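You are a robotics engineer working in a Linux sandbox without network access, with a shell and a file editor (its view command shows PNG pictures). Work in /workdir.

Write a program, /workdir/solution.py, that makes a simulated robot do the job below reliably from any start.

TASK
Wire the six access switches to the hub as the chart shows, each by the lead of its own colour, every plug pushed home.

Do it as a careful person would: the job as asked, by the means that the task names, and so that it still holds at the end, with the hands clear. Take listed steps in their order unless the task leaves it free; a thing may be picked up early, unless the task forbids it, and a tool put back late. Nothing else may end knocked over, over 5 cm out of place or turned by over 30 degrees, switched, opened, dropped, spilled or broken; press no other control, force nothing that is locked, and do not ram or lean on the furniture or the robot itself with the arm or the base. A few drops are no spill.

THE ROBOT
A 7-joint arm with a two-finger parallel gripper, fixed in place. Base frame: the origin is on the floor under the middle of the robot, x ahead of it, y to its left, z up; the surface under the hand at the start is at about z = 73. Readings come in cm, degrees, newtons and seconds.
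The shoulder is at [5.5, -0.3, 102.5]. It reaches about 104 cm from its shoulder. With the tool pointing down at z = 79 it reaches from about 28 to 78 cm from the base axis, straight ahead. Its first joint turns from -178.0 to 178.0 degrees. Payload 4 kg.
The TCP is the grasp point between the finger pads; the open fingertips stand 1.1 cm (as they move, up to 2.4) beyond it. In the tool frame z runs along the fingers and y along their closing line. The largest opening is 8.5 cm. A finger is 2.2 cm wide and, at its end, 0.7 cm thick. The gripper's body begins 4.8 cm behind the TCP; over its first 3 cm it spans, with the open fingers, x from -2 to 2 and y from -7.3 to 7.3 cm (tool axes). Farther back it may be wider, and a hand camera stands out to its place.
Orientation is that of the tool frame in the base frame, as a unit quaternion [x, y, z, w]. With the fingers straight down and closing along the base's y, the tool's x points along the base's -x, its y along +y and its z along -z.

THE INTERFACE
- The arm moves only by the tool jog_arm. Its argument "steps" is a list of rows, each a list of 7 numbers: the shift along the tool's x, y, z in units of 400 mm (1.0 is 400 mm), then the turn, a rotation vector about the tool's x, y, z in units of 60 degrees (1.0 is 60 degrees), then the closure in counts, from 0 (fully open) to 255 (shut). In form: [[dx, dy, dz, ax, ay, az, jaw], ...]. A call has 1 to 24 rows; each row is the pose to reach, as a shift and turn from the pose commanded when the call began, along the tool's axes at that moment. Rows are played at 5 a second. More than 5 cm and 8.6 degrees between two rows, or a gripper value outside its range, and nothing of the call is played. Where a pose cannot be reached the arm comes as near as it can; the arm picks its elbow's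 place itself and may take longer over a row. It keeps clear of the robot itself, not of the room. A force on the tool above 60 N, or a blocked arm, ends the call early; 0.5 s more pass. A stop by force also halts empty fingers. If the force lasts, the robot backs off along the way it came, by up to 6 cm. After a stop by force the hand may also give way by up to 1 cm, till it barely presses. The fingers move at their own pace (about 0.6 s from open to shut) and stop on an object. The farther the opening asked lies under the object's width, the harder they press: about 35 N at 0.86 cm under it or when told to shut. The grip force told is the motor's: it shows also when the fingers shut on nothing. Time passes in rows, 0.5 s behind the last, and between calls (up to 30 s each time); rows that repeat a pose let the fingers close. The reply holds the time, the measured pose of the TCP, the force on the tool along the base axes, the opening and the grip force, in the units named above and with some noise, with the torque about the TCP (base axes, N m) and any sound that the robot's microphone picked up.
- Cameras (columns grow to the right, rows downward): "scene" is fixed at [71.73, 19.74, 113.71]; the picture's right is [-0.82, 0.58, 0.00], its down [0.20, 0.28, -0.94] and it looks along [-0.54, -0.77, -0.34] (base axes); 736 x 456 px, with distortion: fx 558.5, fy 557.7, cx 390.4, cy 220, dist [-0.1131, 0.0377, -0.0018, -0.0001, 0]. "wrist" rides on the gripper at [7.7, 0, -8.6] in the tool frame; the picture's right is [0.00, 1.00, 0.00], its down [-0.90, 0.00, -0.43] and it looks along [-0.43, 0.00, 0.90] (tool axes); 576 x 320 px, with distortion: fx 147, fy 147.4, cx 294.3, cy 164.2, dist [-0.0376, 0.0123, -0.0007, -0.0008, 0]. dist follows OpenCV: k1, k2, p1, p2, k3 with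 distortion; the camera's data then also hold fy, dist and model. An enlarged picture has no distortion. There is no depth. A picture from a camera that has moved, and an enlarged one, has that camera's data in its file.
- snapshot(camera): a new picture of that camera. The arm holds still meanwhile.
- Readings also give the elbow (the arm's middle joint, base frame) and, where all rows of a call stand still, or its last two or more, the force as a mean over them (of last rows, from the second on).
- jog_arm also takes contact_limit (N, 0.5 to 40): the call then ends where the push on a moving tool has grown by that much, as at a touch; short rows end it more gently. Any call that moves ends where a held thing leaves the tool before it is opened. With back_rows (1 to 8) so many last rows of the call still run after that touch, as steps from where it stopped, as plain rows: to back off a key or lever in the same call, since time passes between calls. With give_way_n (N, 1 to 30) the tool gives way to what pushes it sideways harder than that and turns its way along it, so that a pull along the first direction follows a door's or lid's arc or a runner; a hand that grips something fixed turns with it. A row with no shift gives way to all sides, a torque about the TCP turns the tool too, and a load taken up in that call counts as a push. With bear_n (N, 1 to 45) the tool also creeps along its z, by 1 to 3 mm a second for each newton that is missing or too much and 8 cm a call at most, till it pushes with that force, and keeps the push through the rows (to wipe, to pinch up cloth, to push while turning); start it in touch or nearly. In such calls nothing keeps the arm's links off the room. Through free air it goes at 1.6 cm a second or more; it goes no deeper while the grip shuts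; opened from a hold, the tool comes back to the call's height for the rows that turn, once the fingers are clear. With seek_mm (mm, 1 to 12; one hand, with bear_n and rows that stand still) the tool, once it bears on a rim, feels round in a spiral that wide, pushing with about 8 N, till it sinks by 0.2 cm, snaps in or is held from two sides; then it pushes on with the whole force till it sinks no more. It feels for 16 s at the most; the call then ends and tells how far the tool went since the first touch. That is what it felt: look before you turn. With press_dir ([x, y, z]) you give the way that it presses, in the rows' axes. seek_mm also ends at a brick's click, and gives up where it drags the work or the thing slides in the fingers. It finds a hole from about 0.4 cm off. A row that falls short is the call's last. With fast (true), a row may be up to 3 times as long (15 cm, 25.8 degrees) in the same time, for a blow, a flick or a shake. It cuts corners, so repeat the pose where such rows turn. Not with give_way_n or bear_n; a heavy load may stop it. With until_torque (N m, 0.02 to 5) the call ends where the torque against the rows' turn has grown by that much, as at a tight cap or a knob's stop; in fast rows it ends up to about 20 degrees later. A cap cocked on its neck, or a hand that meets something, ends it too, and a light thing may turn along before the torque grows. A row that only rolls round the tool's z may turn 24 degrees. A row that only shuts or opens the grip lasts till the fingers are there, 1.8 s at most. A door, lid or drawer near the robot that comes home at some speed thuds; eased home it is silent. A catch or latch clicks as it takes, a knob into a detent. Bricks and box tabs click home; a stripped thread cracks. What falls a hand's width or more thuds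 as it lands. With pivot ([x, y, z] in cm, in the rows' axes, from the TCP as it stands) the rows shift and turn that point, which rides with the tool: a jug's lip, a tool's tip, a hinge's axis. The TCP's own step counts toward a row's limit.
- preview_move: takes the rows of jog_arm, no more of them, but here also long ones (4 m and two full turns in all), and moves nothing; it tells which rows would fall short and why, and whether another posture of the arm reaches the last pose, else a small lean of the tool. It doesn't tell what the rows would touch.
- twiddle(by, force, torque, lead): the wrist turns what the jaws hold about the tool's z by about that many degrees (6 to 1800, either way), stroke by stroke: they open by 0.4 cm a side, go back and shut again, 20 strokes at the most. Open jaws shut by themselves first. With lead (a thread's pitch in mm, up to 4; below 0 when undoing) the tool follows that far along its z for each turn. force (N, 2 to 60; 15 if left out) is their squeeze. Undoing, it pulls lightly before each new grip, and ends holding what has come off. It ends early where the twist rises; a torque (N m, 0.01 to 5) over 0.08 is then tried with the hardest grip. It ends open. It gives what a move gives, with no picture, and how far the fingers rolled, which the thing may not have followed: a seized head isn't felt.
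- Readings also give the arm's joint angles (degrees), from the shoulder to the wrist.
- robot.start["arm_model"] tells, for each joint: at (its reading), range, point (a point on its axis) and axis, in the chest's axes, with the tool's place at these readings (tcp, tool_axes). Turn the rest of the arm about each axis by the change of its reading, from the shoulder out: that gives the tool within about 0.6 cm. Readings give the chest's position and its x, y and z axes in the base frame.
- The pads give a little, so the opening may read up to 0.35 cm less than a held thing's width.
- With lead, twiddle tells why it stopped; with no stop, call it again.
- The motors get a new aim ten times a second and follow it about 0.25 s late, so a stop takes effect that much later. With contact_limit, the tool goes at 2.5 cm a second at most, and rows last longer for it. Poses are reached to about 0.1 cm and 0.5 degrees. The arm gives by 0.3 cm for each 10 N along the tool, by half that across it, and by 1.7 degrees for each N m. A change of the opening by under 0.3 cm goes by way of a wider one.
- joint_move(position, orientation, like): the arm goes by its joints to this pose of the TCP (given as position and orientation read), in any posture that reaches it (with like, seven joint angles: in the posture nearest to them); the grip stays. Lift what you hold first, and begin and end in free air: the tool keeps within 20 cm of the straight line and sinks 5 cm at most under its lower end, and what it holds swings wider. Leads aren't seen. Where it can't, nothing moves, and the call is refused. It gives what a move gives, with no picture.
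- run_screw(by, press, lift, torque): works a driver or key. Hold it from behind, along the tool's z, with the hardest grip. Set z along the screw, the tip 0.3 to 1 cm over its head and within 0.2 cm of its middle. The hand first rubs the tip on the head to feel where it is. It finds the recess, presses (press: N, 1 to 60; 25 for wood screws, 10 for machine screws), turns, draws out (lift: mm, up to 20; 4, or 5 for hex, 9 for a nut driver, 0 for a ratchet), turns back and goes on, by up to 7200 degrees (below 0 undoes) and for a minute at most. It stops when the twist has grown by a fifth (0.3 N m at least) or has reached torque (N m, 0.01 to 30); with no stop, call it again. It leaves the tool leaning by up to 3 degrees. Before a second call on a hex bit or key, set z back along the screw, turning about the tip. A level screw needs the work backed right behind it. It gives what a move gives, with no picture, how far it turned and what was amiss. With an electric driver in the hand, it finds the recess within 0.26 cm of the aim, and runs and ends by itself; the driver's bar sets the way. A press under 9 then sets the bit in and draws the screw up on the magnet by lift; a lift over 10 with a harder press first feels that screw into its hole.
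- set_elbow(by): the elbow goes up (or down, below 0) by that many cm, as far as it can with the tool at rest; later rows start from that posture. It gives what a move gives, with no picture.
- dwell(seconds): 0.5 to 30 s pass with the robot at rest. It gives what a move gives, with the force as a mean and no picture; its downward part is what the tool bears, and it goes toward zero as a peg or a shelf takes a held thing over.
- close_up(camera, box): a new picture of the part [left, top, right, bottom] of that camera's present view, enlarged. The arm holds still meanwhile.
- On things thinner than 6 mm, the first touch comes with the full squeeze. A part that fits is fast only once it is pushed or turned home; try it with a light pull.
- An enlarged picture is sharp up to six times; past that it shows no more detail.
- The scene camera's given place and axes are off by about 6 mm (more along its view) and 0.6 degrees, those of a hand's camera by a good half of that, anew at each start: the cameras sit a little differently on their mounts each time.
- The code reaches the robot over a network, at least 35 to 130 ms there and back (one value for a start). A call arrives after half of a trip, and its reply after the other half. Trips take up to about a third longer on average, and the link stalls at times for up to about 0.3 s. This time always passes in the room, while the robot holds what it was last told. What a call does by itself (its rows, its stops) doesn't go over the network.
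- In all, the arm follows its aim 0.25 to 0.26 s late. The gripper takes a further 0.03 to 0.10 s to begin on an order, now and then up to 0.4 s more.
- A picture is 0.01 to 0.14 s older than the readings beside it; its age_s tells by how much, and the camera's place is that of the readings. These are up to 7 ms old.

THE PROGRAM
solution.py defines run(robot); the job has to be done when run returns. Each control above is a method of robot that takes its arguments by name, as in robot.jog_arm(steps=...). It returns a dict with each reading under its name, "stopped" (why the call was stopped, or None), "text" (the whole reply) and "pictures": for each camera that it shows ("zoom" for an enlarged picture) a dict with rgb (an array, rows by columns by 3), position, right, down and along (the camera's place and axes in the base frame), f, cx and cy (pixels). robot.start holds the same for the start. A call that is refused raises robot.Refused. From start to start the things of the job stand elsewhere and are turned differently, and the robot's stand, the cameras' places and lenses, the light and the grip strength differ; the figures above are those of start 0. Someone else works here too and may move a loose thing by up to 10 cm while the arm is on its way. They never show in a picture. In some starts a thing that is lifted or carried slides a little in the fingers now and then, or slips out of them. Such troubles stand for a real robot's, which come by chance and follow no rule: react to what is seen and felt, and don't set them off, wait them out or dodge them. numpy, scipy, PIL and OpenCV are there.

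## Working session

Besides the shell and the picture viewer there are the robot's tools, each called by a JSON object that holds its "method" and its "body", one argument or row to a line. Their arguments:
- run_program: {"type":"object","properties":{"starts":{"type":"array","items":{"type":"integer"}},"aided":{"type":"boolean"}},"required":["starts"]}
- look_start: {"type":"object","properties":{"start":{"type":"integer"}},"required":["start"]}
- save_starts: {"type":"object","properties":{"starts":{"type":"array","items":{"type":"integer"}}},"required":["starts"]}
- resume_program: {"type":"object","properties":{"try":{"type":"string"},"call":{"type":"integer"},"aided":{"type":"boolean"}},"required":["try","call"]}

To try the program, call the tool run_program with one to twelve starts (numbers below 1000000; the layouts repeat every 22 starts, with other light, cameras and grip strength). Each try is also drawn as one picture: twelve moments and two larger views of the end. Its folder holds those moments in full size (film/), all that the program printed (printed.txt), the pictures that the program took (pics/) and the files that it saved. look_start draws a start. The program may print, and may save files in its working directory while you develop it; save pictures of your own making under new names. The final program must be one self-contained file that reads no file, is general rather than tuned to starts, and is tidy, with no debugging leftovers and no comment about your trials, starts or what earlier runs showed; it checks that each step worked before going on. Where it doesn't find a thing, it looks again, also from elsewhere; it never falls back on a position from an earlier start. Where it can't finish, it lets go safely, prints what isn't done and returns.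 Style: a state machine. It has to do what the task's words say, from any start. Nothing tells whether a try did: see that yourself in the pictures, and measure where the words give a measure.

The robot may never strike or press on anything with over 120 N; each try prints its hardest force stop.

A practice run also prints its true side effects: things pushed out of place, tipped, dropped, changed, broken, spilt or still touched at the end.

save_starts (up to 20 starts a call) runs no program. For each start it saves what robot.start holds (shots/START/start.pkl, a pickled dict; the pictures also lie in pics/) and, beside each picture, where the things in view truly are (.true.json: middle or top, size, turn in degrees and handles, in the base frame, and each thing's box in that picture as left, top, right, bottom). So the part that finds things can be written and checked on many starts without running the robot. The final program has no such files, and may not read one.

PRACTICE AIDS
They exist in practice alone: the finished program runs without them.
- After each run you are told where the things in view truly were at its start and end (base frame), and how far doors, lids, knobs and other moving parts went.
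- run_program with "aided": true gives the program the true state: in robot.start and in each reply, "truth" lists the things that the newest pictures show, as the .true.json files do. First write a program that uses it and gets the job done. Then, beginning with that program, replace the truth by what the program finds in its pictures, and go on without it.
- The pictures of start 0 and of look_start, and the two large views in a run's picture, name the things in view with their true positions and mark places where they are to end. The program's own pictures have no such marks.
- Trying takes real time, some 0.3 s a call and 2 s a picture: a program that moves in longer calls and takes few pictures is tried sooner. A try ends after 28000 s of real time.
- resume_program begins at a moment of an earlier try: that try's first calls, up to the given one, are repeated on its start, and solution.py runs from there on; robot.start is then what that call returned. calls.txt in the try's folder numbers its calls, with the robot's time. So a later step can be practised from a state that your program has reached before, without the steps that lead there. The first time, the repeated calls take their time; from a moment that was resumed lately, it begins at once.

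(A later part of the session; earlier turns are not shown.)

View /workdir/v/sc0.png

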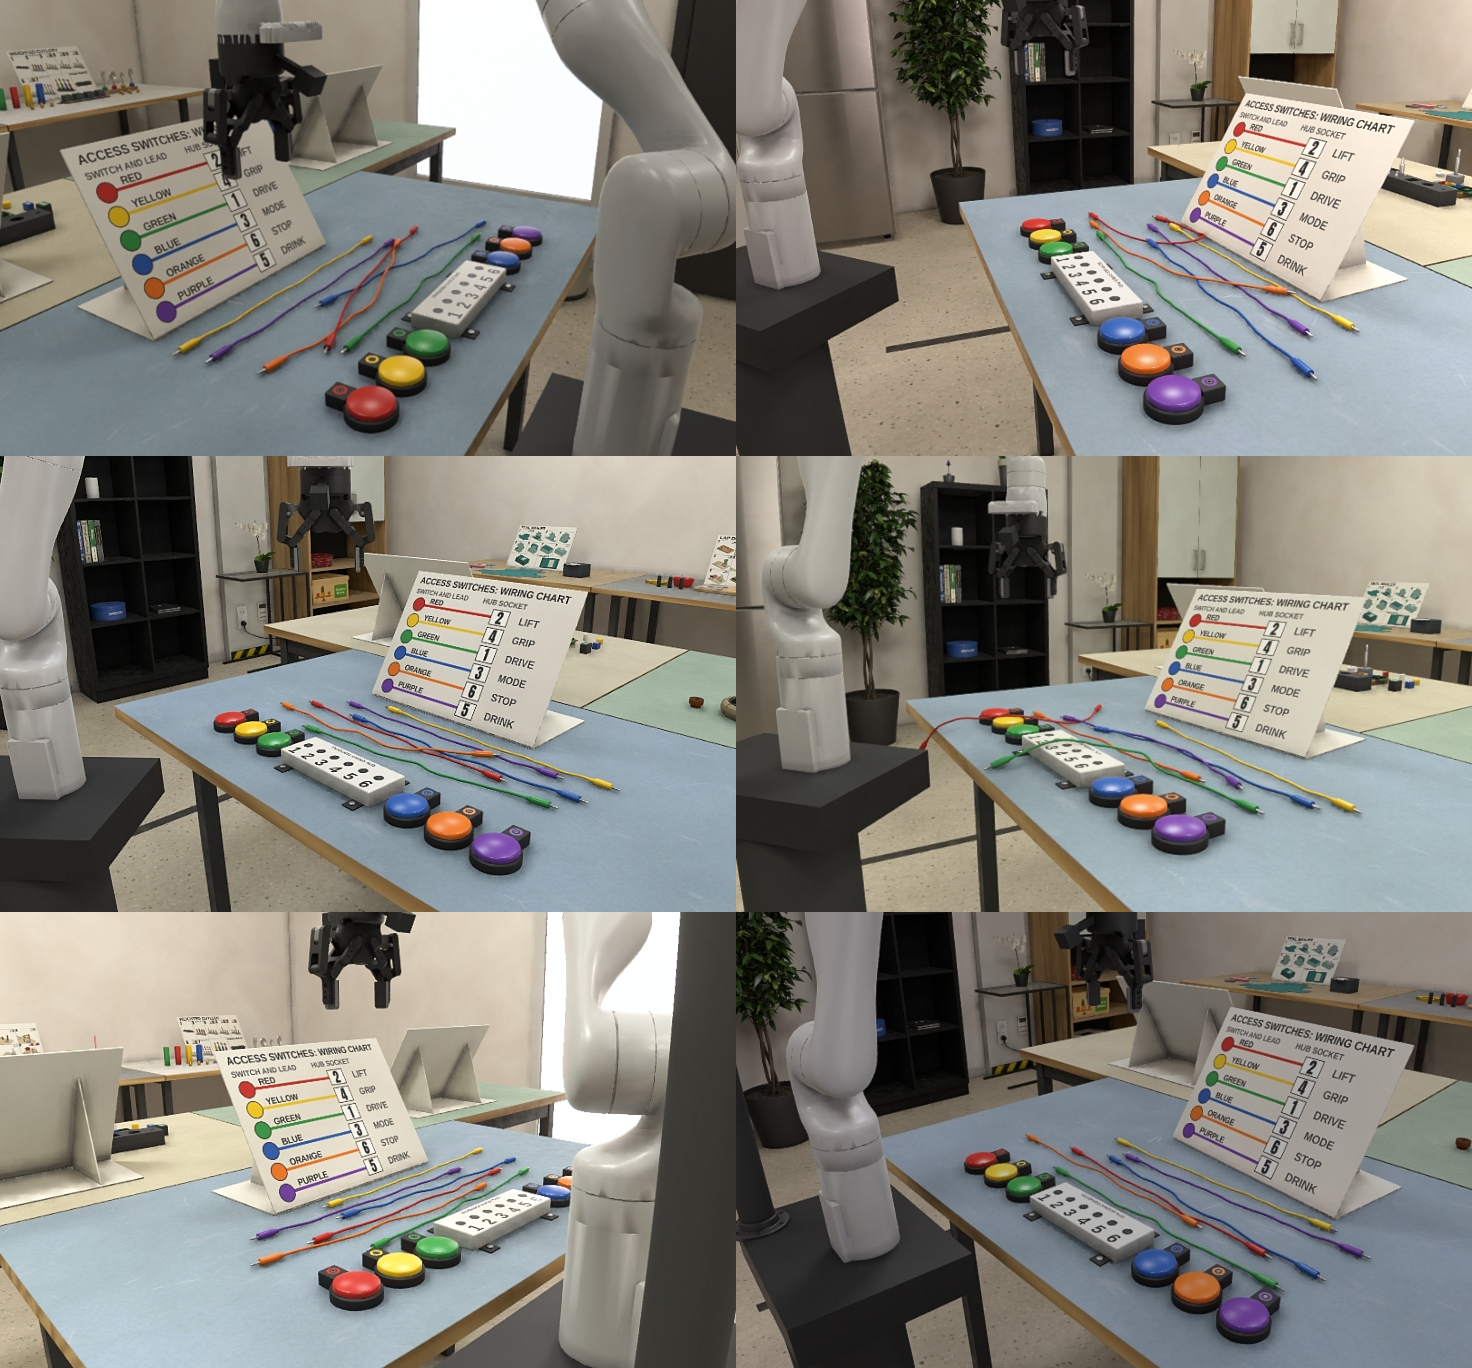

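View /workdir/v/sc1.png

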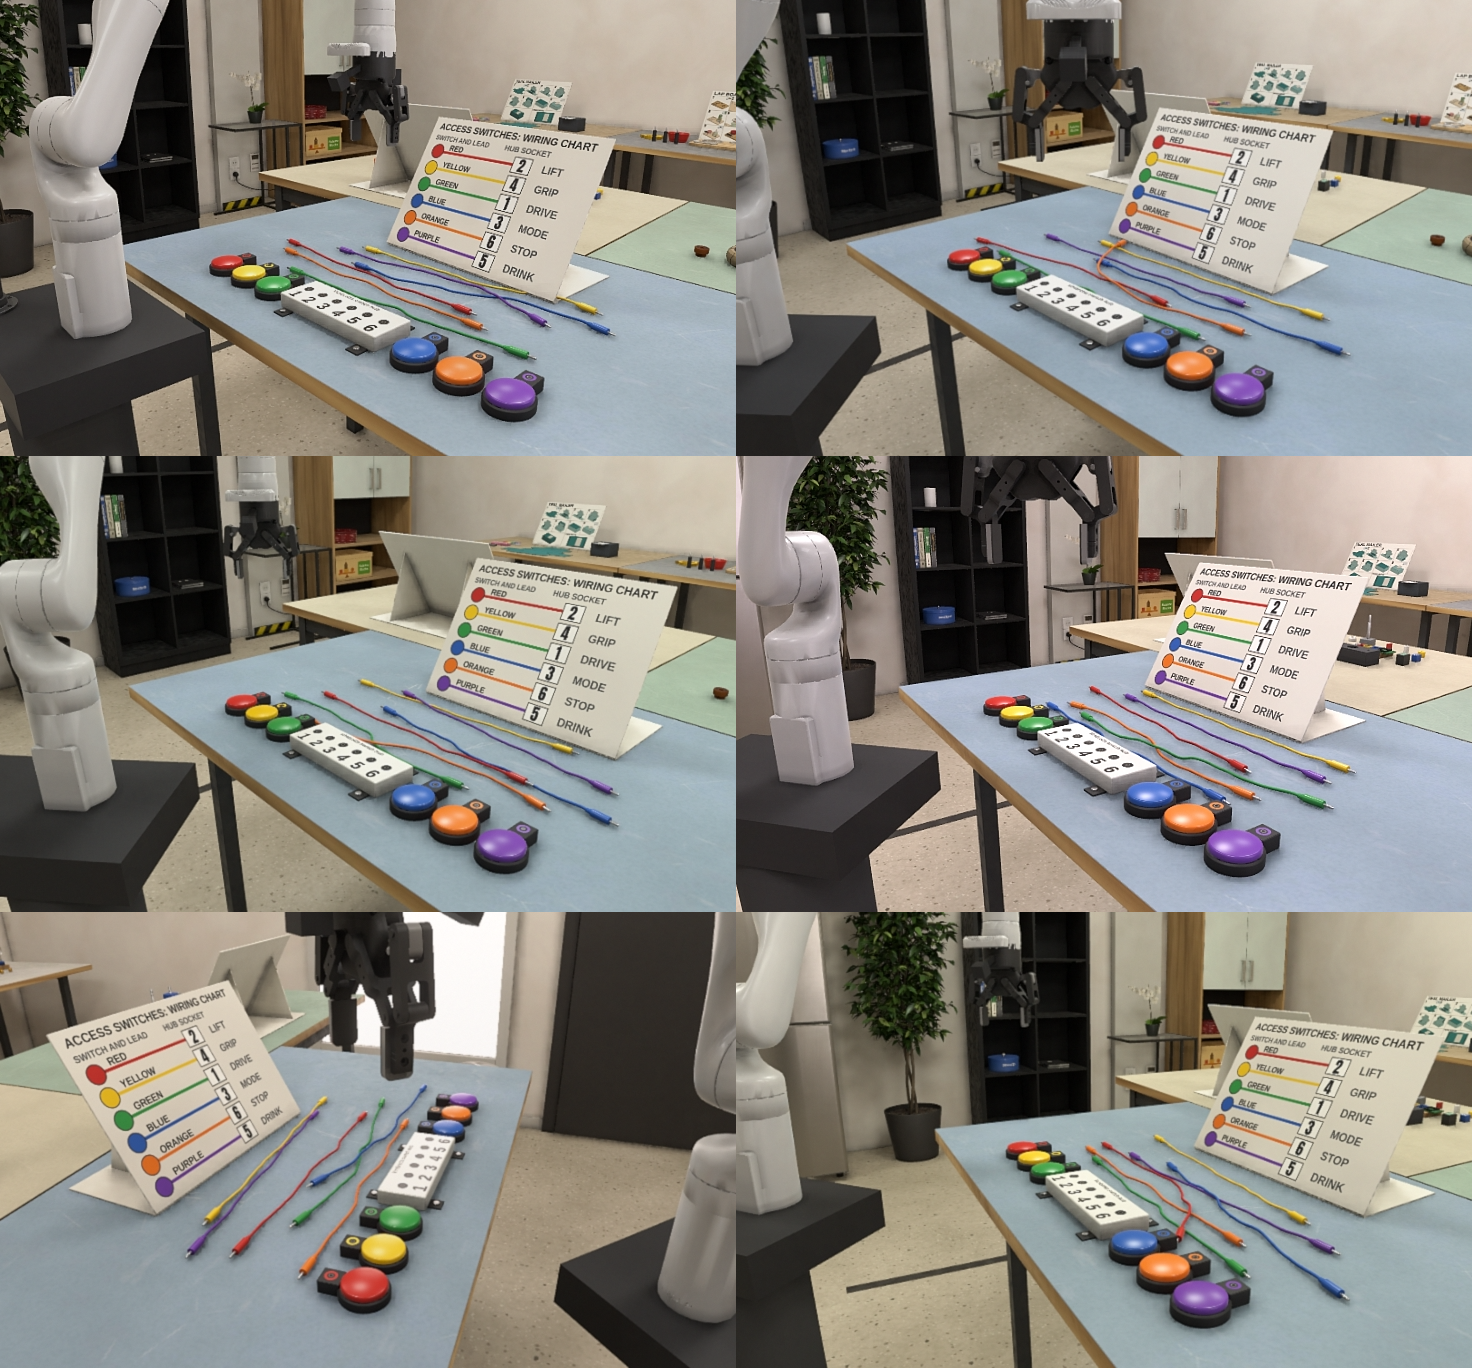

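```bash
cd /workdir; cat > base.py <<'EOF'
import time, pickle
import numpy as np, cv2
from scipy.spatial.transform import Rotation as Rot

def unit(v):
    v=np.asarray(v,float); return v/np.linalg.norm(v)

class Arm:
    def __init__(s,robot):
        s.r=robot; s.last=robot.start; s.jaw=0; s.n=0
        s.take(robot.start)
    def take(s,rep):
        s.last=rep
        if 'position' in rep:
            s.p=np.array(rep['position'],float); s.R=Rot.from_quat(rep['orientation']).as_matrix()
        return rep
    def rows(s,poses,jaw=None):
        out=[]
        for p,R in poses:
            d=s.R.T@(p-s.p)/40; a=Rot.from_matrix(s.R.T@R).as_rotvec(degrees=True)/60
            out.append([*map(float,d),*map(float,a),float(s.jaw if jaw is None else jaw)])
        return out
    def line(s,p,R,step=4.0,turn=8.0):
        p=np.asarray(p,float)
        rv=Rot.from_matrix(s.R.T@R).as_rotvec()
        n=max(1,int(np.ceil(max(np.linalg.norm(p-s.p)/step,np.degrees(np.linalg.norm(rv))/turn))))
        return [(s.p+(p-s.p)*k/n, s.R@Rot.from_rotvec(rv*k/n).as_matrix()) for k in range(1,n+1)]
    def move(s,p,R=None,step=4.0,turn=8.0,**kw):
        R=s.R if R is None else R
        poses=s.line(p,R,step,turn)
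        while poses:
            rep=s.take(s.r.jog_arm(steps=s.rows(poses[:20]),**kw)); poses=poses[20:]
            if rep['stopped']: print('stopped',rep['stopped']); break
        return rep
    def grip(s,jaw,n=3):
        s.jaw=jaw
        return s.take(s.r.jog_arm(steps=[[0,0,0,0,0,0,float(jaw)]]*n))
    def save(s,name,rep):
        pickle.dump(rep,open(name+'.pkl','wb'))

def tool(yaw,tilt):
    """tool x points (horizontally) along yaw; tilt>0 leans the fingers toward tool +x"""
    c,s_=np.cos(np.radians(yaw)),np.sin(np.radians(yaw))
    x=np.array([c,s_,0]); z=np.array([0,0,-1.]); y=np.cross(z,x)
    return np.column_stack([x,y,z])@Rot.from_euler('y',tilt,degrees=True).as_matrix()
EOF
cat base.py > solution.py; cat >> solution.py <<'EOF'

def run(robot):
    a=Arm(robot)
    print(robot.start.get('truth'))
    t=time.time()
    rep=a.move([22,-40,100],tool(135,0))
    print(time.time()-t, rep.keys(), rep['text'], rep['pictures'].keys()); print(rep.get('truth'))
    a.save('a0',rep)
    t=time.time()
    rep=robot.snapshot(camera='wrist'); print(time.time()-t, rep.keys(), rep['text']); a.save('a1',rep)
    rep=a.move([22,-40,86],tool(135,0)); print(rep['text']); print(rep.get('truth'))
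    rep=robot.snapshot(camera='wrist'); a.save('a2',rep)
    t=time.time()
    rep=robot.close_up(camera='wrist',box=[144,40,432,200]); print(time.time()-t, rep.keys(), rep['text']); a.save('a3',rep)
    print({k:(v.shape if k=='rgb' else v) for k,v in rep['pictures']['zoom'].items()})
    rep=robot.close_up(camera='wrist',box=[240,80,336,176]);  a.save('a4',rep)
    print({k:(v.shape if k=='rgb' else v) for k,v in rep['pictures']['zoom'].items()})
    rep=robot.close_up(camera='wrist',box=[0,0,576,320]);  a.save('a5',rep)
    print({k:(v.shape if k=='rgb' else v) for k,v in rep['pictures']['zoom'].items()})
    rep=robot.close_up(camera='scene',box=[320,300,450,430]);  a.save('a6',rep)
    print({k:(v.shape if k=='rgb' else v) for k,v in rep['pictures']['zoom'].items()})
    rep=robot.close_up(camera='scene',box=[20,90,300,340]);  a.save('a7',rep)
    for j in (100,150,200,220,255,0):
        rep=a.grip(j); print(j,rep['grip_width'],rep['grasp_force'],rep['position'])
    print(robot.preview_move(steps=[[0,0,0,0,1,0,0]])['text'])
    print(robot.preview_move(steps=[[0,0,0,0,1,0,0],[3,0,0,0,1,0,0]]))
EOF
```

```text
(no output)
```

{"method": "run_program", "body": {
  "starts": [0],
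  "aided": true
}}

```text
start 0: the program ran to its end; ended at 13 s after 17 calls; force stops 0; side effects: none; picture: runs/004_start0/film.png
truly, at the start (base frame, cm): red lead middle [34.8, -52.7, 73.3]; red plug middle [51.7, -36.5, 73.5], turned 94.0 degrees; red plug middle [18.0, -68.9, 73.5], turned 115.0 degrees; yellow lead middle [37.9, -63.2, 73.3]; yellow plug middle [53.5, -45.8, 73.5], turned -42.0 degrees; yellow plug middle [22.1, -80.4, 73.5], turned 135.0 degrees; green lead middle [25.3, -55.2, 73.3]; green plug middle [42.0, -39.2, 73.5], turned -53.0 degrees; green plug middle [11.2, -73.7, 73.5], turned 102.0 degrees; blue lead middle [16.4, -61.4, 73.4]; blue plug middle [35.7, -48.6, 73.5], turned -66.0 degrees; blue plug middle [-1.0, -76.9, 73.5], turned 133.0 degrees; orange lead middle [28.6, -44.9, 73.3]; orange plug middle [45.0, -28.3, 73.5], turned 58.0 degrees; orange plug middle [12.3, -61.7, 73.5], turned 126.0 degrees; purple lead middle [41.9, -56.9, 73.3]
truly, at the end (base frame, cm): red lead middle [34.8, -52.7, 73.3]; red plug middle [51.7, -36.5, 73.5], turned 94.0 degrees; red plug middle [18.0, -68.9, 73.5], turned 115.0 degrees; yellow lead middle [37.9, -63.2, 73.3]; yellow plug middle [53.5, -45.8, 73.5], turned -42.0 degrees; yellow plug middle [22.1, -80.4, 73.5], turned 135.0 degrees; green lead middle [25.3, -55.2, 73.3]; green plug middle [42.0, -39.2, 73.5], turned -53.0 degrees; green plug middle [11.2, -73.7, 73.5], turned 102.0 degrees; blue lead middle [16.4, -61.4, 73.4]; blue plug middle [35.7, -48.6, 73.5], turned -66.0 degrees; blue plug middle [-1.0, -76.9, 73.5], turned 133.0 degrees; orange lead middle [28.6, -44.9, 73.3]; orange plug middle [45.0, -28.3, 73.5], turned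 58.0 degrees; orange plug middle [12.3, -61.7, 73.5], turned 126.0 degrees; purple lead middle [41.9, -56.9, 73.3]
 (row 1: joint 6 at its end (1 is at the shoulder); short by 0.2 cm and 4.0 degrees; another posture of the arm reaches the last pose)', 'truth': [{'name': 'red lead', 'centre': [34.8, -52.7, 73.3], 'corners': [[50.0, -38.1, 73.5], [50.0, -38.1, 73.5], [19.7, -67.2, 73.5], [19.7, -67.2, 73.5]], 'top_z': 73.6}, {'name': 'red plug', 'centre': [51.7, -36.5, 73.5], 'size': [1.1, 1.1, 5.1], 'yaw': 94.0, 'tilt': 90, 'foot_top_z': [73.0, 74.1]}, {'name': 'red plug', 'centre': [18.0, -68.9, 73.5], 'size': [1.1, 1.1, 5.1], 'yaw': 115.0, 'tilt': 90, 'foot_top_z': [73.0, 74.1]}, {'name': 'yellow lead', 'centre': [37.9, -63.2, 73.3], 'corners': [[51.9, -47.6, 73.5], [51.9, -47.6, 73.5], [23.8, -78.8, 73.5], [23.8, -78.8, 73.5]], 'top_z': 73.6}, {'name': 'yellow plug', 'centre': [53.5, -45.8, 73.5], 'size': [1.1, 1.1, 5.1], 'yaw': -42.0, 'tilt': 90, 'foot_top_z': [72.9, 74.2]}, {'name': 'yellow plug', 'centre': [22.1, -80.4, 73.5], 'size': [1.1, 1.1, 5.1], 'yaw': 135.0, 'tilt': 90, 'foot_top_z': [72.9, 74.2]}, {'name': 'green lead', 'centre': [25.3, -55.2, 73.3], 'corners': [[40.0, -40.5, 73.5], [40.0, -40.5, 73.5], [12.6, -71.8, 73.5], [12.6, -71.8, 73.5]], 'top_z': 73.6}, {'name': 'green plug', 'centre': [42.0, -39.2, 73.5], 'size': [1.1, 1.1, 5.1], 'yaw': -53.0, 'tilt': 90, 'foot_top_z': [73.0, 74.1]}, {'name': 'green plug', 'centre': [11.2, -73.7, 73.5], 'size': [1.1, 1.1, 5.1], 'yaw': 102.0, 'tilt': 90, 'foot_top_z': [73.0, 74.1]}, {'name': 'blue lead', 'centre': [16.4, -61.4, 73.4], 'corners': [[33.5, -49.5, 73.5], [0.7, -75.3, 73.5], [0.7, -75.3, 73.5], [33.5, -49.5, 73.5]], 'top_z': 73.6}, {'name': 'blue plug', 'centre': [35.7, -48.6, 73.5], 'size': [1.1, 1.1, 5.1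], 'yaw': -66.0, 'tilt': 90, 'foot_top_z': [72.9, 74.2]}, {'name': 'blue plug', 'centre': [-1.0, -76.9, 73.5], 'size': [1.1, 1.1, 5.1], 'yaw': 133.0, 'tilt': 90, 'foot_top_z': [72.9, 74.2]}, {'name': 'orange lead', 'centre': [28.6, -44.9, 73.3], 'corners': [[43.3, -29.9, 73.5], [43.3, -29.9, 73.5], [13.9, -60.0, 73.5], [13.9, -60.0, 73.5]], 'top_z': 73.6}, {'name': 'orange plug', 'centre': [45.0, -28.3, 73.5], 'size': [1.1, 1.1, 5.1], 'yaw': 58.0, 'tilt': 90, 'foot_top_z': [73.0, 74.1]}, {'name': 'orange plug', 'centre': [12.3, -61.7, 73.5], 'size': [1.1, 1.1, 5.1], 'yaw': 126.0, 'tilt': 90, 'foot_top_z': [73.0, 74.1]}, {'name': 'purple lead', 'centre': [41.9, -56.9, 73.3], 'corners': [[55.6, -41.0, 73.5], [55.6, -41.0, 73.5], [27.9, -72.6, 73.5], [27.9, -72.6, 73.5]], 'top_z': 73.6}], 'pictures': {}}
```

```bash
cd /workdir; ls -R runs/004_start0; cut -c1-900 runs/004_start0/printed.txt; cat runs/004_start0/calls.txt | cut -c1-200
```

```text
runs/004_start0:
a0.pkl
a1.pkl
a2.pkl
a3.pkl
a4.pkl
a5.pkl
a6.pkl
a7.pkl
calls.txt
film
film.png
pics
printed.txt
solution.py

runs/004_start0/film:
00_0s.png
01_0s.png
02_5s.png
03_5s.png
04_5s.png
05_5s.png
06_11s.png
07_11s.png
08_11s.png
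09_11s.png
10_13s.png
11_13s.png

runs/004_start0/pics:
000_scene.json
000_scene.png
000_wrist.json
000_wrist.png
002_wrist.json
002_wrist.png
004_wrist.json
004_wrist.png
005_zoom.json
005_zoom.png
006_zoom.json
006_zoom.png
007_zoom.json
007_zoom.png
008_zoom.json
008_zoom.png
009_zoom.json
009_zoom.png
[{'name': 'red lead', 'centre': [34.8, -52.7, 73.3], 'corners': [[50.0, -38.1, 73.5], [50.0, -38.1, 73.5], [19.7, -67.2, 73.5], [19.7, -67.2, 73.5]], 'top_z': 73.6}, {'name': 'red plug', 'centre': [51.7, -36.5, 73.5], 'size': [1.1, 1.1, 5.1], 'yaw': 94.0, 'tilt': 90, 'foot_top_z': [73.0, 74.1]}, {'name': 'red plug', 'centre': [18.0, -68.9, 73.5], 'size': [1.1, 1.1, 5.1], 'yaw': 115.0, 'tilt': 90, 'foot_top_z': [73.0, 74.1]}, {'name': 'yellow lead', 'centre': [37.9, -63.2, 73.3], 'corners': [[51.9, -47.6, 73.5], [51.9, -47.6, 73.5], [23.8, -78.8, 73.5], [23.8, -78.8, 73.5]], 'top_z': 73.6}, {'name': 'yellow plug', 'centre': [53.5, -45.8, 73.5], 'size': [1.1, 1.1, 5.1], 'yaw': -42.0, 'tilt': 90, 'foot_top_z': [72.9, 74.2]}, {'name': 'yellow plug', 'centre': [22.1, -80.4, 73.5], 'size': [1.1, 1.1, 5.1], 'yaw': 135.0, 'tilt': 90, 'foot_top_z': [72.9, 74.2]}, {'name': 'green lead', 'centre': 
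1.0565307140350342 dict_keys(['stopped', 'text', 'clock', 'position', 'orientation', 'contact_force', 'torque', 'grip_width', 'grasp_force', 'joint angles', 'elbow', "joints allow a turn about the tool's z of", 'chest position', 'chest axes', 'truth', 'pictures']) clock: 1.8
position: [21.87, -40.09, 100.06]
orientation: [0.384, 0.924, 0.0, 0.001]
contact_force: [0.3, 0.5, 0.7]
torque: [0.01, -0.02, 0.0]
grip_width: 8.51
grasp_force: 0.1
joint angles: [-59.7, 19.0, 12.3, 92.2, -4.4, 69.2, -152.1]
elbow: [12.57, -12.06, 142.14]
joints allow a turn about the tool's z of: [30.0, -360.0]
chest position: [-0.0, -0.01, 102.48]
chest axes: [[1.0, 0.0, 0.0], [0.0, 1.0, 0.0], [0.0, 0.0, 1.0]] dict_keys([])
[{'name': 'red lead', 'centre': [34.8, -52.7, 73.3], 'corners': [[50.0, -38.1, 73.5], [50.0, -38.1, 73.5], [19.7, -67.2, 73.5], [19.7, -67.2, 73.5]], 'top_z': 73.6}, {'name': 'red plug', 'centre': [51.7, -36.5, 73.5], 'size': [1.1, 1.1, 5.1], 'yaw': 94.0, 'tilt': 90, 'foot_top_z': [73.0, 74.1]}, {'name': 'red plug', 'centre': [18.0, -68.9, 73.5], 'size': [1.1, 1.1, 5.1], 'yaw': 115.0, 'tilt': 90, 'foot_top_z': [73.0, 74.1]}, {'name': 'yellow lead', 'centre': [37.9, -63.2, 73.3], 'corners': [[51.9, -47.6, 73.5], [51.9, -47.6, 73.5], [23.8, -78.8, 73.5], [23.8, -78.8, 73.5]], 'top_z': 73.6}, {'name': 'yellow plug', 'centre': [53.5, -45.8, 73.5], 'size': [1.1, 1.1, 5.1], 'yaw': -42.0, 'tilt': 90, 'foot_top_z': [72.9, 74.2]}, {'name': 'yellow plug', 'centre': [22.1, -80.4, 73.5], 'size': [1.1, 1.1, 5.1], 'yaw': 135.0, 'tilt': 90, 'foot_top_z': [72.9, 74.2]}, {'name': 'green lead', 'centre': 
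0.7457125186920166 dict_keys(['stopped', 'text', 'taken', 'truth', 'pictures']) taken
clock: 3.4
position: [22.11, -39.87, 85.89]
orientation: [0.382, 0.924, 0.001, 0.0]
contact_force: [0.1, -0.4, -0.5]
torque: [0.02, 0.02, -0.01]
grip_width: 8.51
grasp_force: 0.1
joint angles: [-60.9, 29.6, 10.4, 105.7, -7.4, 45.4, -149.6]
elbow: [15.52, -18.56, 139.21]
joints allow a turn about the tool's z of: [80.0, -360.0]
chest position: [-0.0, -0.01, 102.48]
chest axes: [[1.0, 0.0, 0.0], [0.0, 1.0, 0.0], [0.0, 0.0, 1.0]]
[{'name': 'red lead', 'centre': [34.8, -52.7, 73.3], 'corners': [[50.0, -38.1, 73.5], [50.0, -38.1, 73.5], [19.7, -67.2, 73.5], [19.7, -67.2, 73.5]], 'top_z': 73.6}, {'name': 'red plug', 'centre': [51.7, -36.5, 73.5], 'size': [1.1, 1.1, 5.1], 'yaw': 94.0, 'tilt': 90, 'foot_top_z': [73.0, 74.1]}, {'name': 'red plug', 'centre': [18.0, -68.9, 73.5], 'size': [1.1, 1.1, 5.1], 'yaw': 115.0, 'tilt': 90, 'foot_top_z': [73.0, 74.1]}, {'name': 'yellow lead', 'centre': [37.9, -63.2, 73.3], 'corners': [[51.9, -47.6, 73.5], [51.9, -47.6, 73.5], [23.8, -78.8, 73.5], [23.8, -78.8, 73.5]], 'top_z': 73.6}, {'name': 'yellow plug', 'centre': [53.5, -45.8, 73.5], 'size': [1.1, 1.1, 5.1], 'yaw': -42.0, 'tilt': 90, 'foot_top_z': [72.9, 74.2]}, {'name': 'yellow plug', 'centre': [22.1, -80.4, 73.5], 'size': [1.1, 1.1, 5.1], 'yaw': 135.0, 'tilt': 90, 'foot_top_z': [72.9, 74.2]}, {'name': 'green lead', 'centre': 
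0.4665522575378418 dict_keys(['stopped', 'text', '1.94 times; it has an f, cx and cy of its own', 'truth', 'pictures']) 1.94 times; it has an f, cx and cy of its own
{'position': array([ 16.55, -34.44,  94.46]), 'right': array([0.7063, 0.7079, 0.002 ]), 'down': array([ 0.6385, -0.6384,  0.4298]), 'along': array([ 0.3055, -0.3022, -0.903 ]), 'f': 285.9, 'cx': 299.7, 'cy': 248.0, 'age_s': 0.033, 'rgb': (320, 576, 3)}
{'position': array([ 16.55, -34.44,  94.46]), 'right': array([0.7063, 0.7079, 0.002 ]), 'down': array([ 0.6385, -0.6383,  0.4299]), 'along': array([ 0.3055, -0.3023, -0.9029]), 'f': 485.0, 'cx': 308.7, 'cy': 280.7, 'age_s': 0.05, 'rgb': (320, 576, 3)}
{'position': array([ 16.55, -34.44,  94.47]), 'right': array([0.7063, 0.7079, 0.0019]), 'down': array([ 0.6385, -0.6383,  0.43  ]), 'along': array([ 0.3056, -0.3024, -0.9029]), 'f': 143.4, 'cx': 291.3, 'cy': 163.7, 'age_s': 0.044, 'rgb': (320, 576, 3)}
{'position': array([ 71.73,  19.74, 113.71]), 'right': array([-0.8176,  0.5758,  0.    ]), 'down': array([ 0.198 ,  0.2812, -0.939 ]), 'along': array([-0.5407, -0.7677, -0.3439]), 'f': 1890.8, 'cx': 386.5, 'cy': -272.1, 'age_s': 0.04, 'rgb': (454, 736, 3)}
100 5.2 0.0 [22.11, -39.89, 85.92]
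150 3.52 0.1 [22.11, -39.89, 85.92]
200 1.88 0.0 [22.11, -39.89, 85.92]
220 1.1 0.0 [22.11, -39.89, 85.92]
255 0.05 26.1 [22.11, -39.89, 85.92]
0 8.53 0.0 [22.11, -39.88, 85.92]
would fall short: row 1 (row 1: joint 6 at its end (1 is at the shoulder); short by 0.2 cm and 4.0 degrees; no clear posture reaches the last pose from here; it does with the tool turned by [-5.0, 5.0, 13.0] degrees about the base axes)
{'stopped': None, 'text': 'would fall short: row 1, 2 (row 1: joint 6 at its end (1 is at the shoulder); short by 0.2 cm and 4.0 degrees; another posture of the arm reaches the last pose)', 'would fall short': 'row 1, 2 (row 1: joint 6 at its end (1 is at the shoulder); short by 0.2 cm and 4.0 degrees; another posture of the arm reaches the last pose)', 'truth': [{'name': 'red lead', 'centre': [34.8, -52.7, 73.3], 'corners': [[50.0, -38.1, 73.5], [50.0, -38.1, 73.5], [19.7, -67.2, 73.5], [19.7, -67.2, 73.5]], 'top_z': 73.6}, {'name': 'red plug', 'centre': [51.7, -36.5, 73.5], 'size': [1.1, 1.1, 5.1], 'yaw': 94.0, 'tilt': 90, 'foot_top_z': [73.0, 74.1]}, {'name': 'red plug', 'centre': [18.0, -68.9, 73.5], 'size': [1.1, 1.1, 5.1], 'yaw': 115.0, 'tilt': 90, 'foot_top_z': [73.0, 74.1]}, {'name': 'yellow lead', 'centre': [37.9, -63.2, 73.3], 'corners': [[51.9, -47.6, 73.5], [51.9, -47.6, 73.5
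1 1.8 s jog_arm
2 1.8 s snapshot
3 3.4 s jog_arm
4 3.4 s snapshot
5 3.5 s close_up
6 3.5 s close_up
7 3.6 s close_up
8 3.6 s close_up
9 3.7 s close_up
10 5.3 s jog_arm
11 6.7 s jog_arm
12 8.0 s jog_arm
13 9.4 s jog_arm
14 10.7 s jog_arm
15 12.5 s jog_arm
16 12.5 s preview_move
17 12.6 s preview_move
```

View /workdir/runs/004_start0/film.png

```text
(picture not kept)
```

```bash
cd /workdir; python3 -c "
import cv2,numpy as np
d='runs/004_start0/pics/'
L=lambda n:cv2.imread(d+n)
m=np.vstack([np.hstack([L('002_wrist.png'),L('004_wrist.png')]),np.hstack([L('005_zoom.png'),L('006_zoom.png')])])
a=np.hstack([L('008_zoom.png'),L('009_zoom.png')]); print(a.shape)
m=cv2.resize(m,(a.shape[1],int(m.shape[0]*a.shape[1]/m.shape[1])))
cv2.imwrite('v/a.png',np.vstack([m,a]))
"; cat runs/004_start0/pics/00[2567]*.json
```

```text
(454, 1472, 3)
{"position": [16.34, -34.67, 108.6], "right": [0.7085, 0.7057, 0.0021], "down": [0.6361, -0.6399, 0.4311], "along": [0.3055, -0.3041, -0.9023], "f": 147.0, "cx": 294.3, "cy": 164.2, "fy": 147.4, "dist": [-0.0376, 0.0123, -0.0007, -0.0008, 0], "model": "radial", "age_s": 0.033}{"position": [16.55, -34.44, 94.46], "right": [0.7063, 0.7079, 0.002], "down": [0.6385, -0.6384, 0.4298], "along": [0.3055, -0.3022, -0.903], "f": 285.9, "cx": 299.7, "cy": 248.0, "age_s": 0.033}{"position": [16.55, -34.44, 94.46], "right": [0.7063, 0.7079, 0.002], "down": [0.6385, -0.6383, 0.4299], "along": [0.3055, -0.3023, -0.9029], "f": 485.0, "cx": 308.7, "cy": 280.7, "age_s": 0.05}{"position": [16.55, -34.44, 94.47], "right": [0.7063, 0.7079, 0.0019], "down": [0.6385, -0.6383, 0.43], "along": [0.3056, -0.3024, -0.9029], "f": 143.4, "cx": 291.3, "cy": 163.7, "age_s": 0.044}
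```

View /workdir/v/a.png

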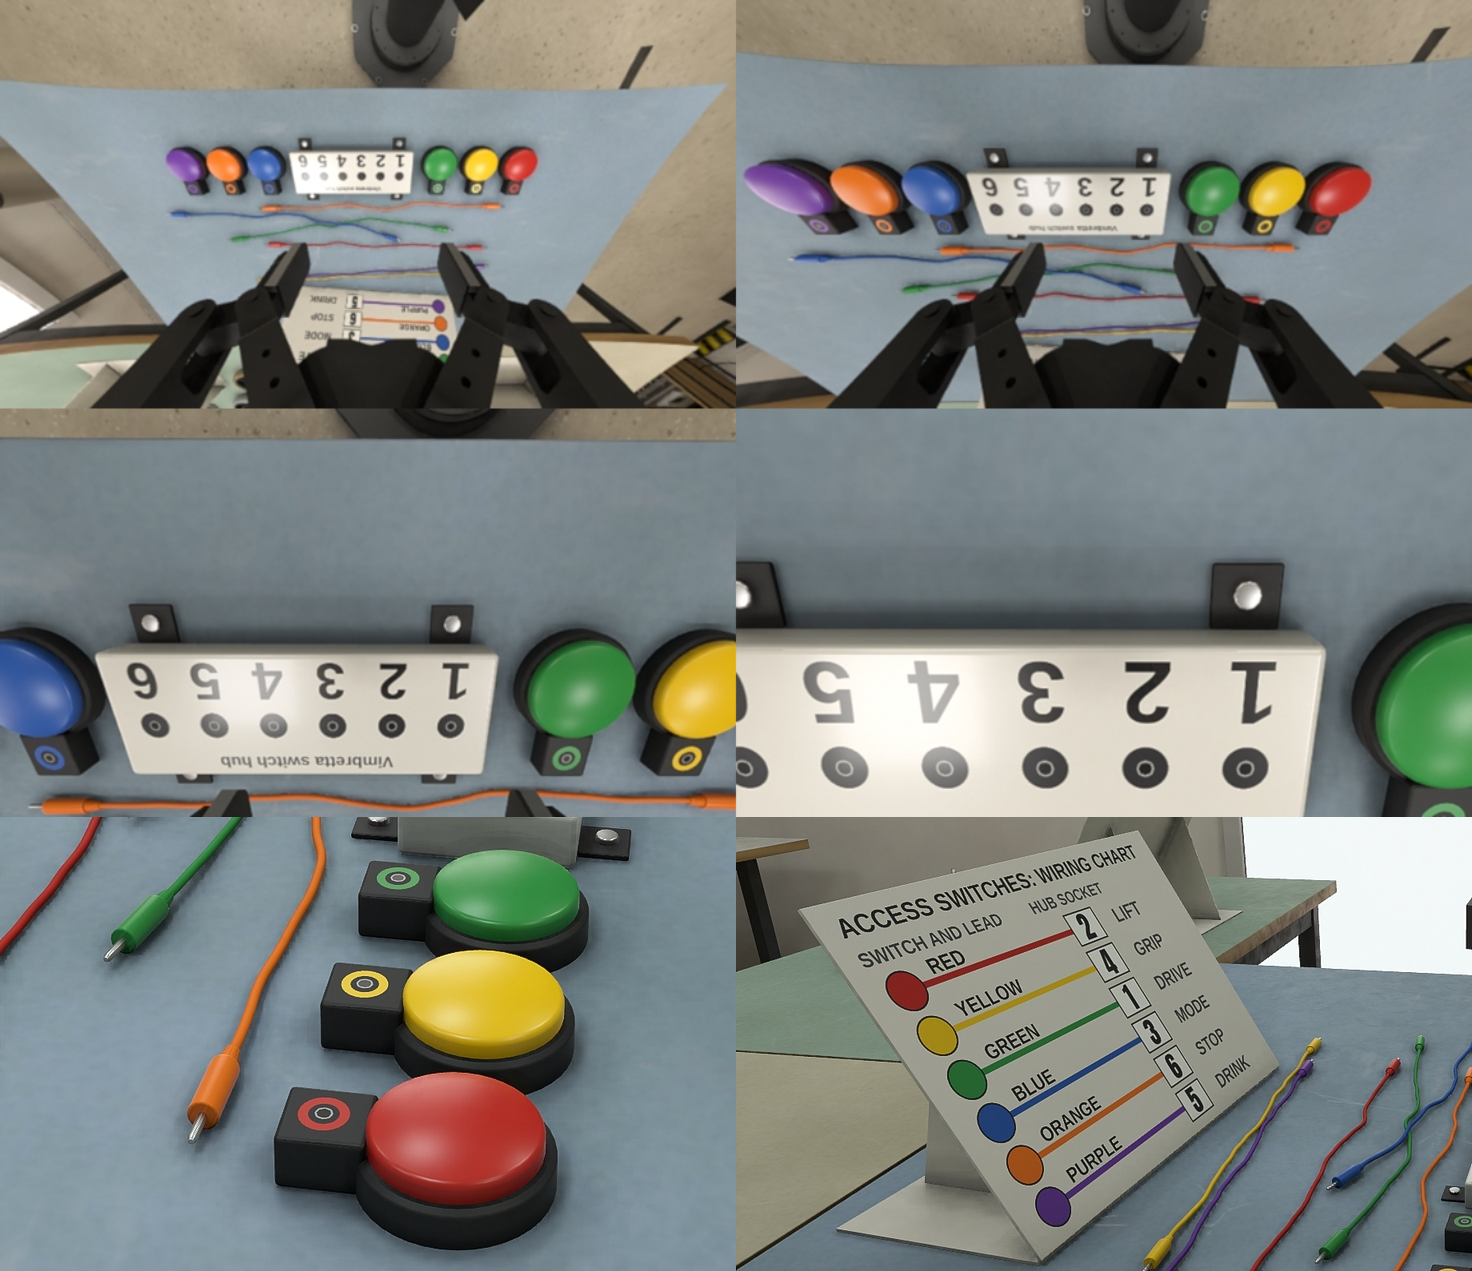

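```bash
cd /workdir; cat > kin.py <<'EOF'
import numpy as np
from scipy.spatial.transform import Rotation as Rot
def rodr(a,t):
    K=np.array([[0,-a[2],a[1]],[a[2],0,-a[0]],[-a[1],a[0],0]])
    return np.eye(3)+np.sin(t)*K+(1-np.cos(t))*K@K
class Kin:
    def __init__(s,start):
        m=start['arm_model']; C=np.array(start['chest axes']).T; c=np.array(start['chest position'])
        s.at=np.array(m['at']); s.lim=np.array(m['range'])
        s.pt=np.array(m['point'])@C.T+c; s.ax=np.array(m['axis'])@C.T; s.ax/=np.linalg.norm(s.ax,axis=1)[:,None]
        s.tcp=C@np.array(m['tcp'])+c; s.R0=C@np.array(m['tool_axes']).T
    def fk(s,q):
        R=np.eye(3); t=np.zeros(3); P=[];A=[]
        for i in range(7):
            P.append(R@s.pt[i]+t); A.append(R@s.ax[i])
            Ri=rodr(s.ax[i],np.radians(q[i]-s.at[i]))
            t=t+R@(s.pt[i]-Ri@s.pt[i]); R=R@Ri
        return R@s.tcp+t,R@s.R0,np.array(P),np.array(A)
EOF
python3 -c "
import pickle,numpy as np
from kin import *
np.set_printoptions(precision=3,suppress=True)
for i in [0,1,5,6,9,12,16,22,44]:
    s=pickle.load(open(f'shots/{i}/start.pkl','rb')); k=Kin(s)
    p,R,P,A=k.fk(np.zeros(7)); print(i,p,R.ravel()); 
    if i in (0,6): print(P);print(A)
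    print(k.fk(s['joint angles'])[0]-s['position'])
s=pickle.load(open('shots/0/start.pkl','rb')); k=Kin(s)
r=pickle.load(open('runs/004_start0/a0.pkl','rb'))
p,R,P,A=k.fk(r['joint angles']); print(p,r['position'],Rot.from_matrix(R).as_quat(),r['orientation'],P[3],r['elbow'])
p,R,P,A=k.fk([-60.9, 29.6, 10.4, 105.7, -7.4, 45.4, -149.6]); print(p,[22.11, -39.87, 85.89])
"
cat > cam.py <<'EOF'
import numpy as np, cv2
class Cam:
    def __init__(s,d):
        s.rgb=d['rgb']; s.c=np.array(d['position'],float); s.M=np.array([d['right'],d['down'],d['along']],float)
        s.fx=d['f']; s.fy=d.get('fy',d['f']); s.cx=d['cx']; s.cy=d['cy']; s.k=np.array(d.get('dist',np.zeros(5)),float)
    def proj(s,P):
        Q=(np.asarray(P,float)-s.c)@s.M.T; z=np.maximum(Q[...,2],1e-3); x=Q[...,0]/z; y=Q[...,1]/z
        r2=x*x+y*y; k1,k2,p1,p2,k3=s.k; g=1+r2*(k1+r2*(k2+r2*k3))
        xd=x*g+2*p1*x*y+p2*(r2+2*x*x); yd=y*g+p1*(r2+2*y*y)+2*p2*x*y
        return np.stack([xd*s.fx+s.cx,yd*s.fy+s.cy],-1)
    def ray(s,uv):
        uv=np.asarray(uv,float); K=np.array([[s.fx,0,s.cx],[0,s.fy,s.cy],[0,0,1]])
        n=cv2.undistortPoints(uv.reshape(-1,1,2),K,s.k).reshape(uv.shape)
        d=np.concatenate([n,np.ones(n.shape[:-1]+(1,))],-1)@s.M
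        return d/np.linalg.norm(d,axis=-1,keepdims=True)
    def onz(s,uv,z):
        d=s.ray(uv); return s.c+d*((z-s.c[2])/d[...,2])[...,None]
    def sample(s,P):
        uv=s.proj(P).astype(np.float32); return cv2.remap(s.rgb,uv[...,0],uv[...,1],cv2.INTER_LINEAR)
EOF
python3 -c "
import pickle,numpy as np,cv2
from cam import *
ims=[]
for i in range(24):
    s=pickle.load(open(f'shots/{i}/start.pkl','rb')); c=Cam(s['pictures']['scene'])
    X,Y=np.meshgrid(np.arange(100,-30,-.4),np.arange(60,-100,-.4),indexing='ij')
    im=c.sample(np.stack([X,Y,np.full_like(X,75.)],-1)).copy()
    cv2.circle(im,(150,int(94/.4)),4,(255,0,255),-1); cv2.putText(im,str(i),(5,25),0,1,(255,255,0),2)
    ims.append(im)
m=np.vstack([np.hstack(ims[5*j:5*j+5]) for j in range(4)])
cv2.imwrite('v/a.png',m[:,:,::-1])
"
```

```text
0 [  5.992   0.129 206.939] [-1.  0. -0. -0. -1. -0. -0. -0.  1.]
[[  6.     -0.008  89.64 ]
 [  6.001  -0.541 102.48 ]
 [  5.997  -1.182 123.52 ]
 [  5.999  -0.551 144.552]
 [  5.995   0.088 165.397]
 [  5.996   0.11  175.989]
 [  5.995   0.131 192.729]]
[[ 0.  0.  1.]
 [-0.  1.  0.]
 [ 0. -0. -1.]
 [-0.  1.  0.]
 [ 0.  0. -1.]
 [-0.  1. -0.]
 [ 0.  0. -1.]]
[ 0.014 -0.017 -0.013]
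1 [  6.028   0.142 206.933] [-1. -0.  0.  0. -1. -0.  0. -0.  1.]
[ 0.033 -0.013 -0.025]
5 [  6.006   0.129 206.949] [-1. -0.  0.  0. -1. -0.  0. -0.  1.]
[ 0.027 -0.024  0.059]
6 [  6.008   0.128 206.933] [-1. -0. -0.  0. -1. -0. -0. -0.  1.]
[[  6.01   -0.01   89.63 ]
 [  6.01   -0.548 102.47 ]
 [  6.015  -1.183 123.508]
 [  6.013  -0.557 144.547]
 [  6.017   0.085 165.392]
 [  6.008   0.104 175.983]
 [  6.008   0.123 192.733]]
[[ 0.  0.  1.]
 [ 0.  1.  0.]
 [ 0.  0. -1.]
 [ 0.  1. -0.]
 [ 0. -0. -1.]
 [-0.  1. -0.]
 [ 0.  0. -1.]]
[ 0.001 -0.016 -0.02 ]
9 [  5.988   0.14  206.934] [-1. -0. -0.  0. -1.  0. -0.  0.  1.]
[-0.065 -0.01  -0.052]
12 [  5.986   0.141 206.941] [-1.  0. -0. -0. -1.  0. -0.  0.  1.]
[0.003 0.048 0.003]
16 [  6.006   0.132 206.922] [-1. -0.  0.  0. -1.  0.  0.  0.  1.]
[-0.038  0.044 -0.003]
22 [  6.012   0.132 206.937] [-1.     0.001 -0.    -0.001 -1.     0.    -0.     0.     1.   ]
[ 0.033  0.031 -0.   ]
44 [  6.002   0.152 206.945] [-1. -0.  0.  0. -1.  0.  0.  0.  1.]
[-0.026 -0.001 -0.013]
[ 21.899 -40.106 100.091] [21.87, -40.09, 100.06] [0.383 0.924 0.    0.001] [0.384, 0.924, 0.0, 0.001] [ 12.496 -12.222 142.216] [12.57, -12.06, 142.14]
[ 22.161 -39.835  85.901] [22.11, -39.87, 85.89]
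```

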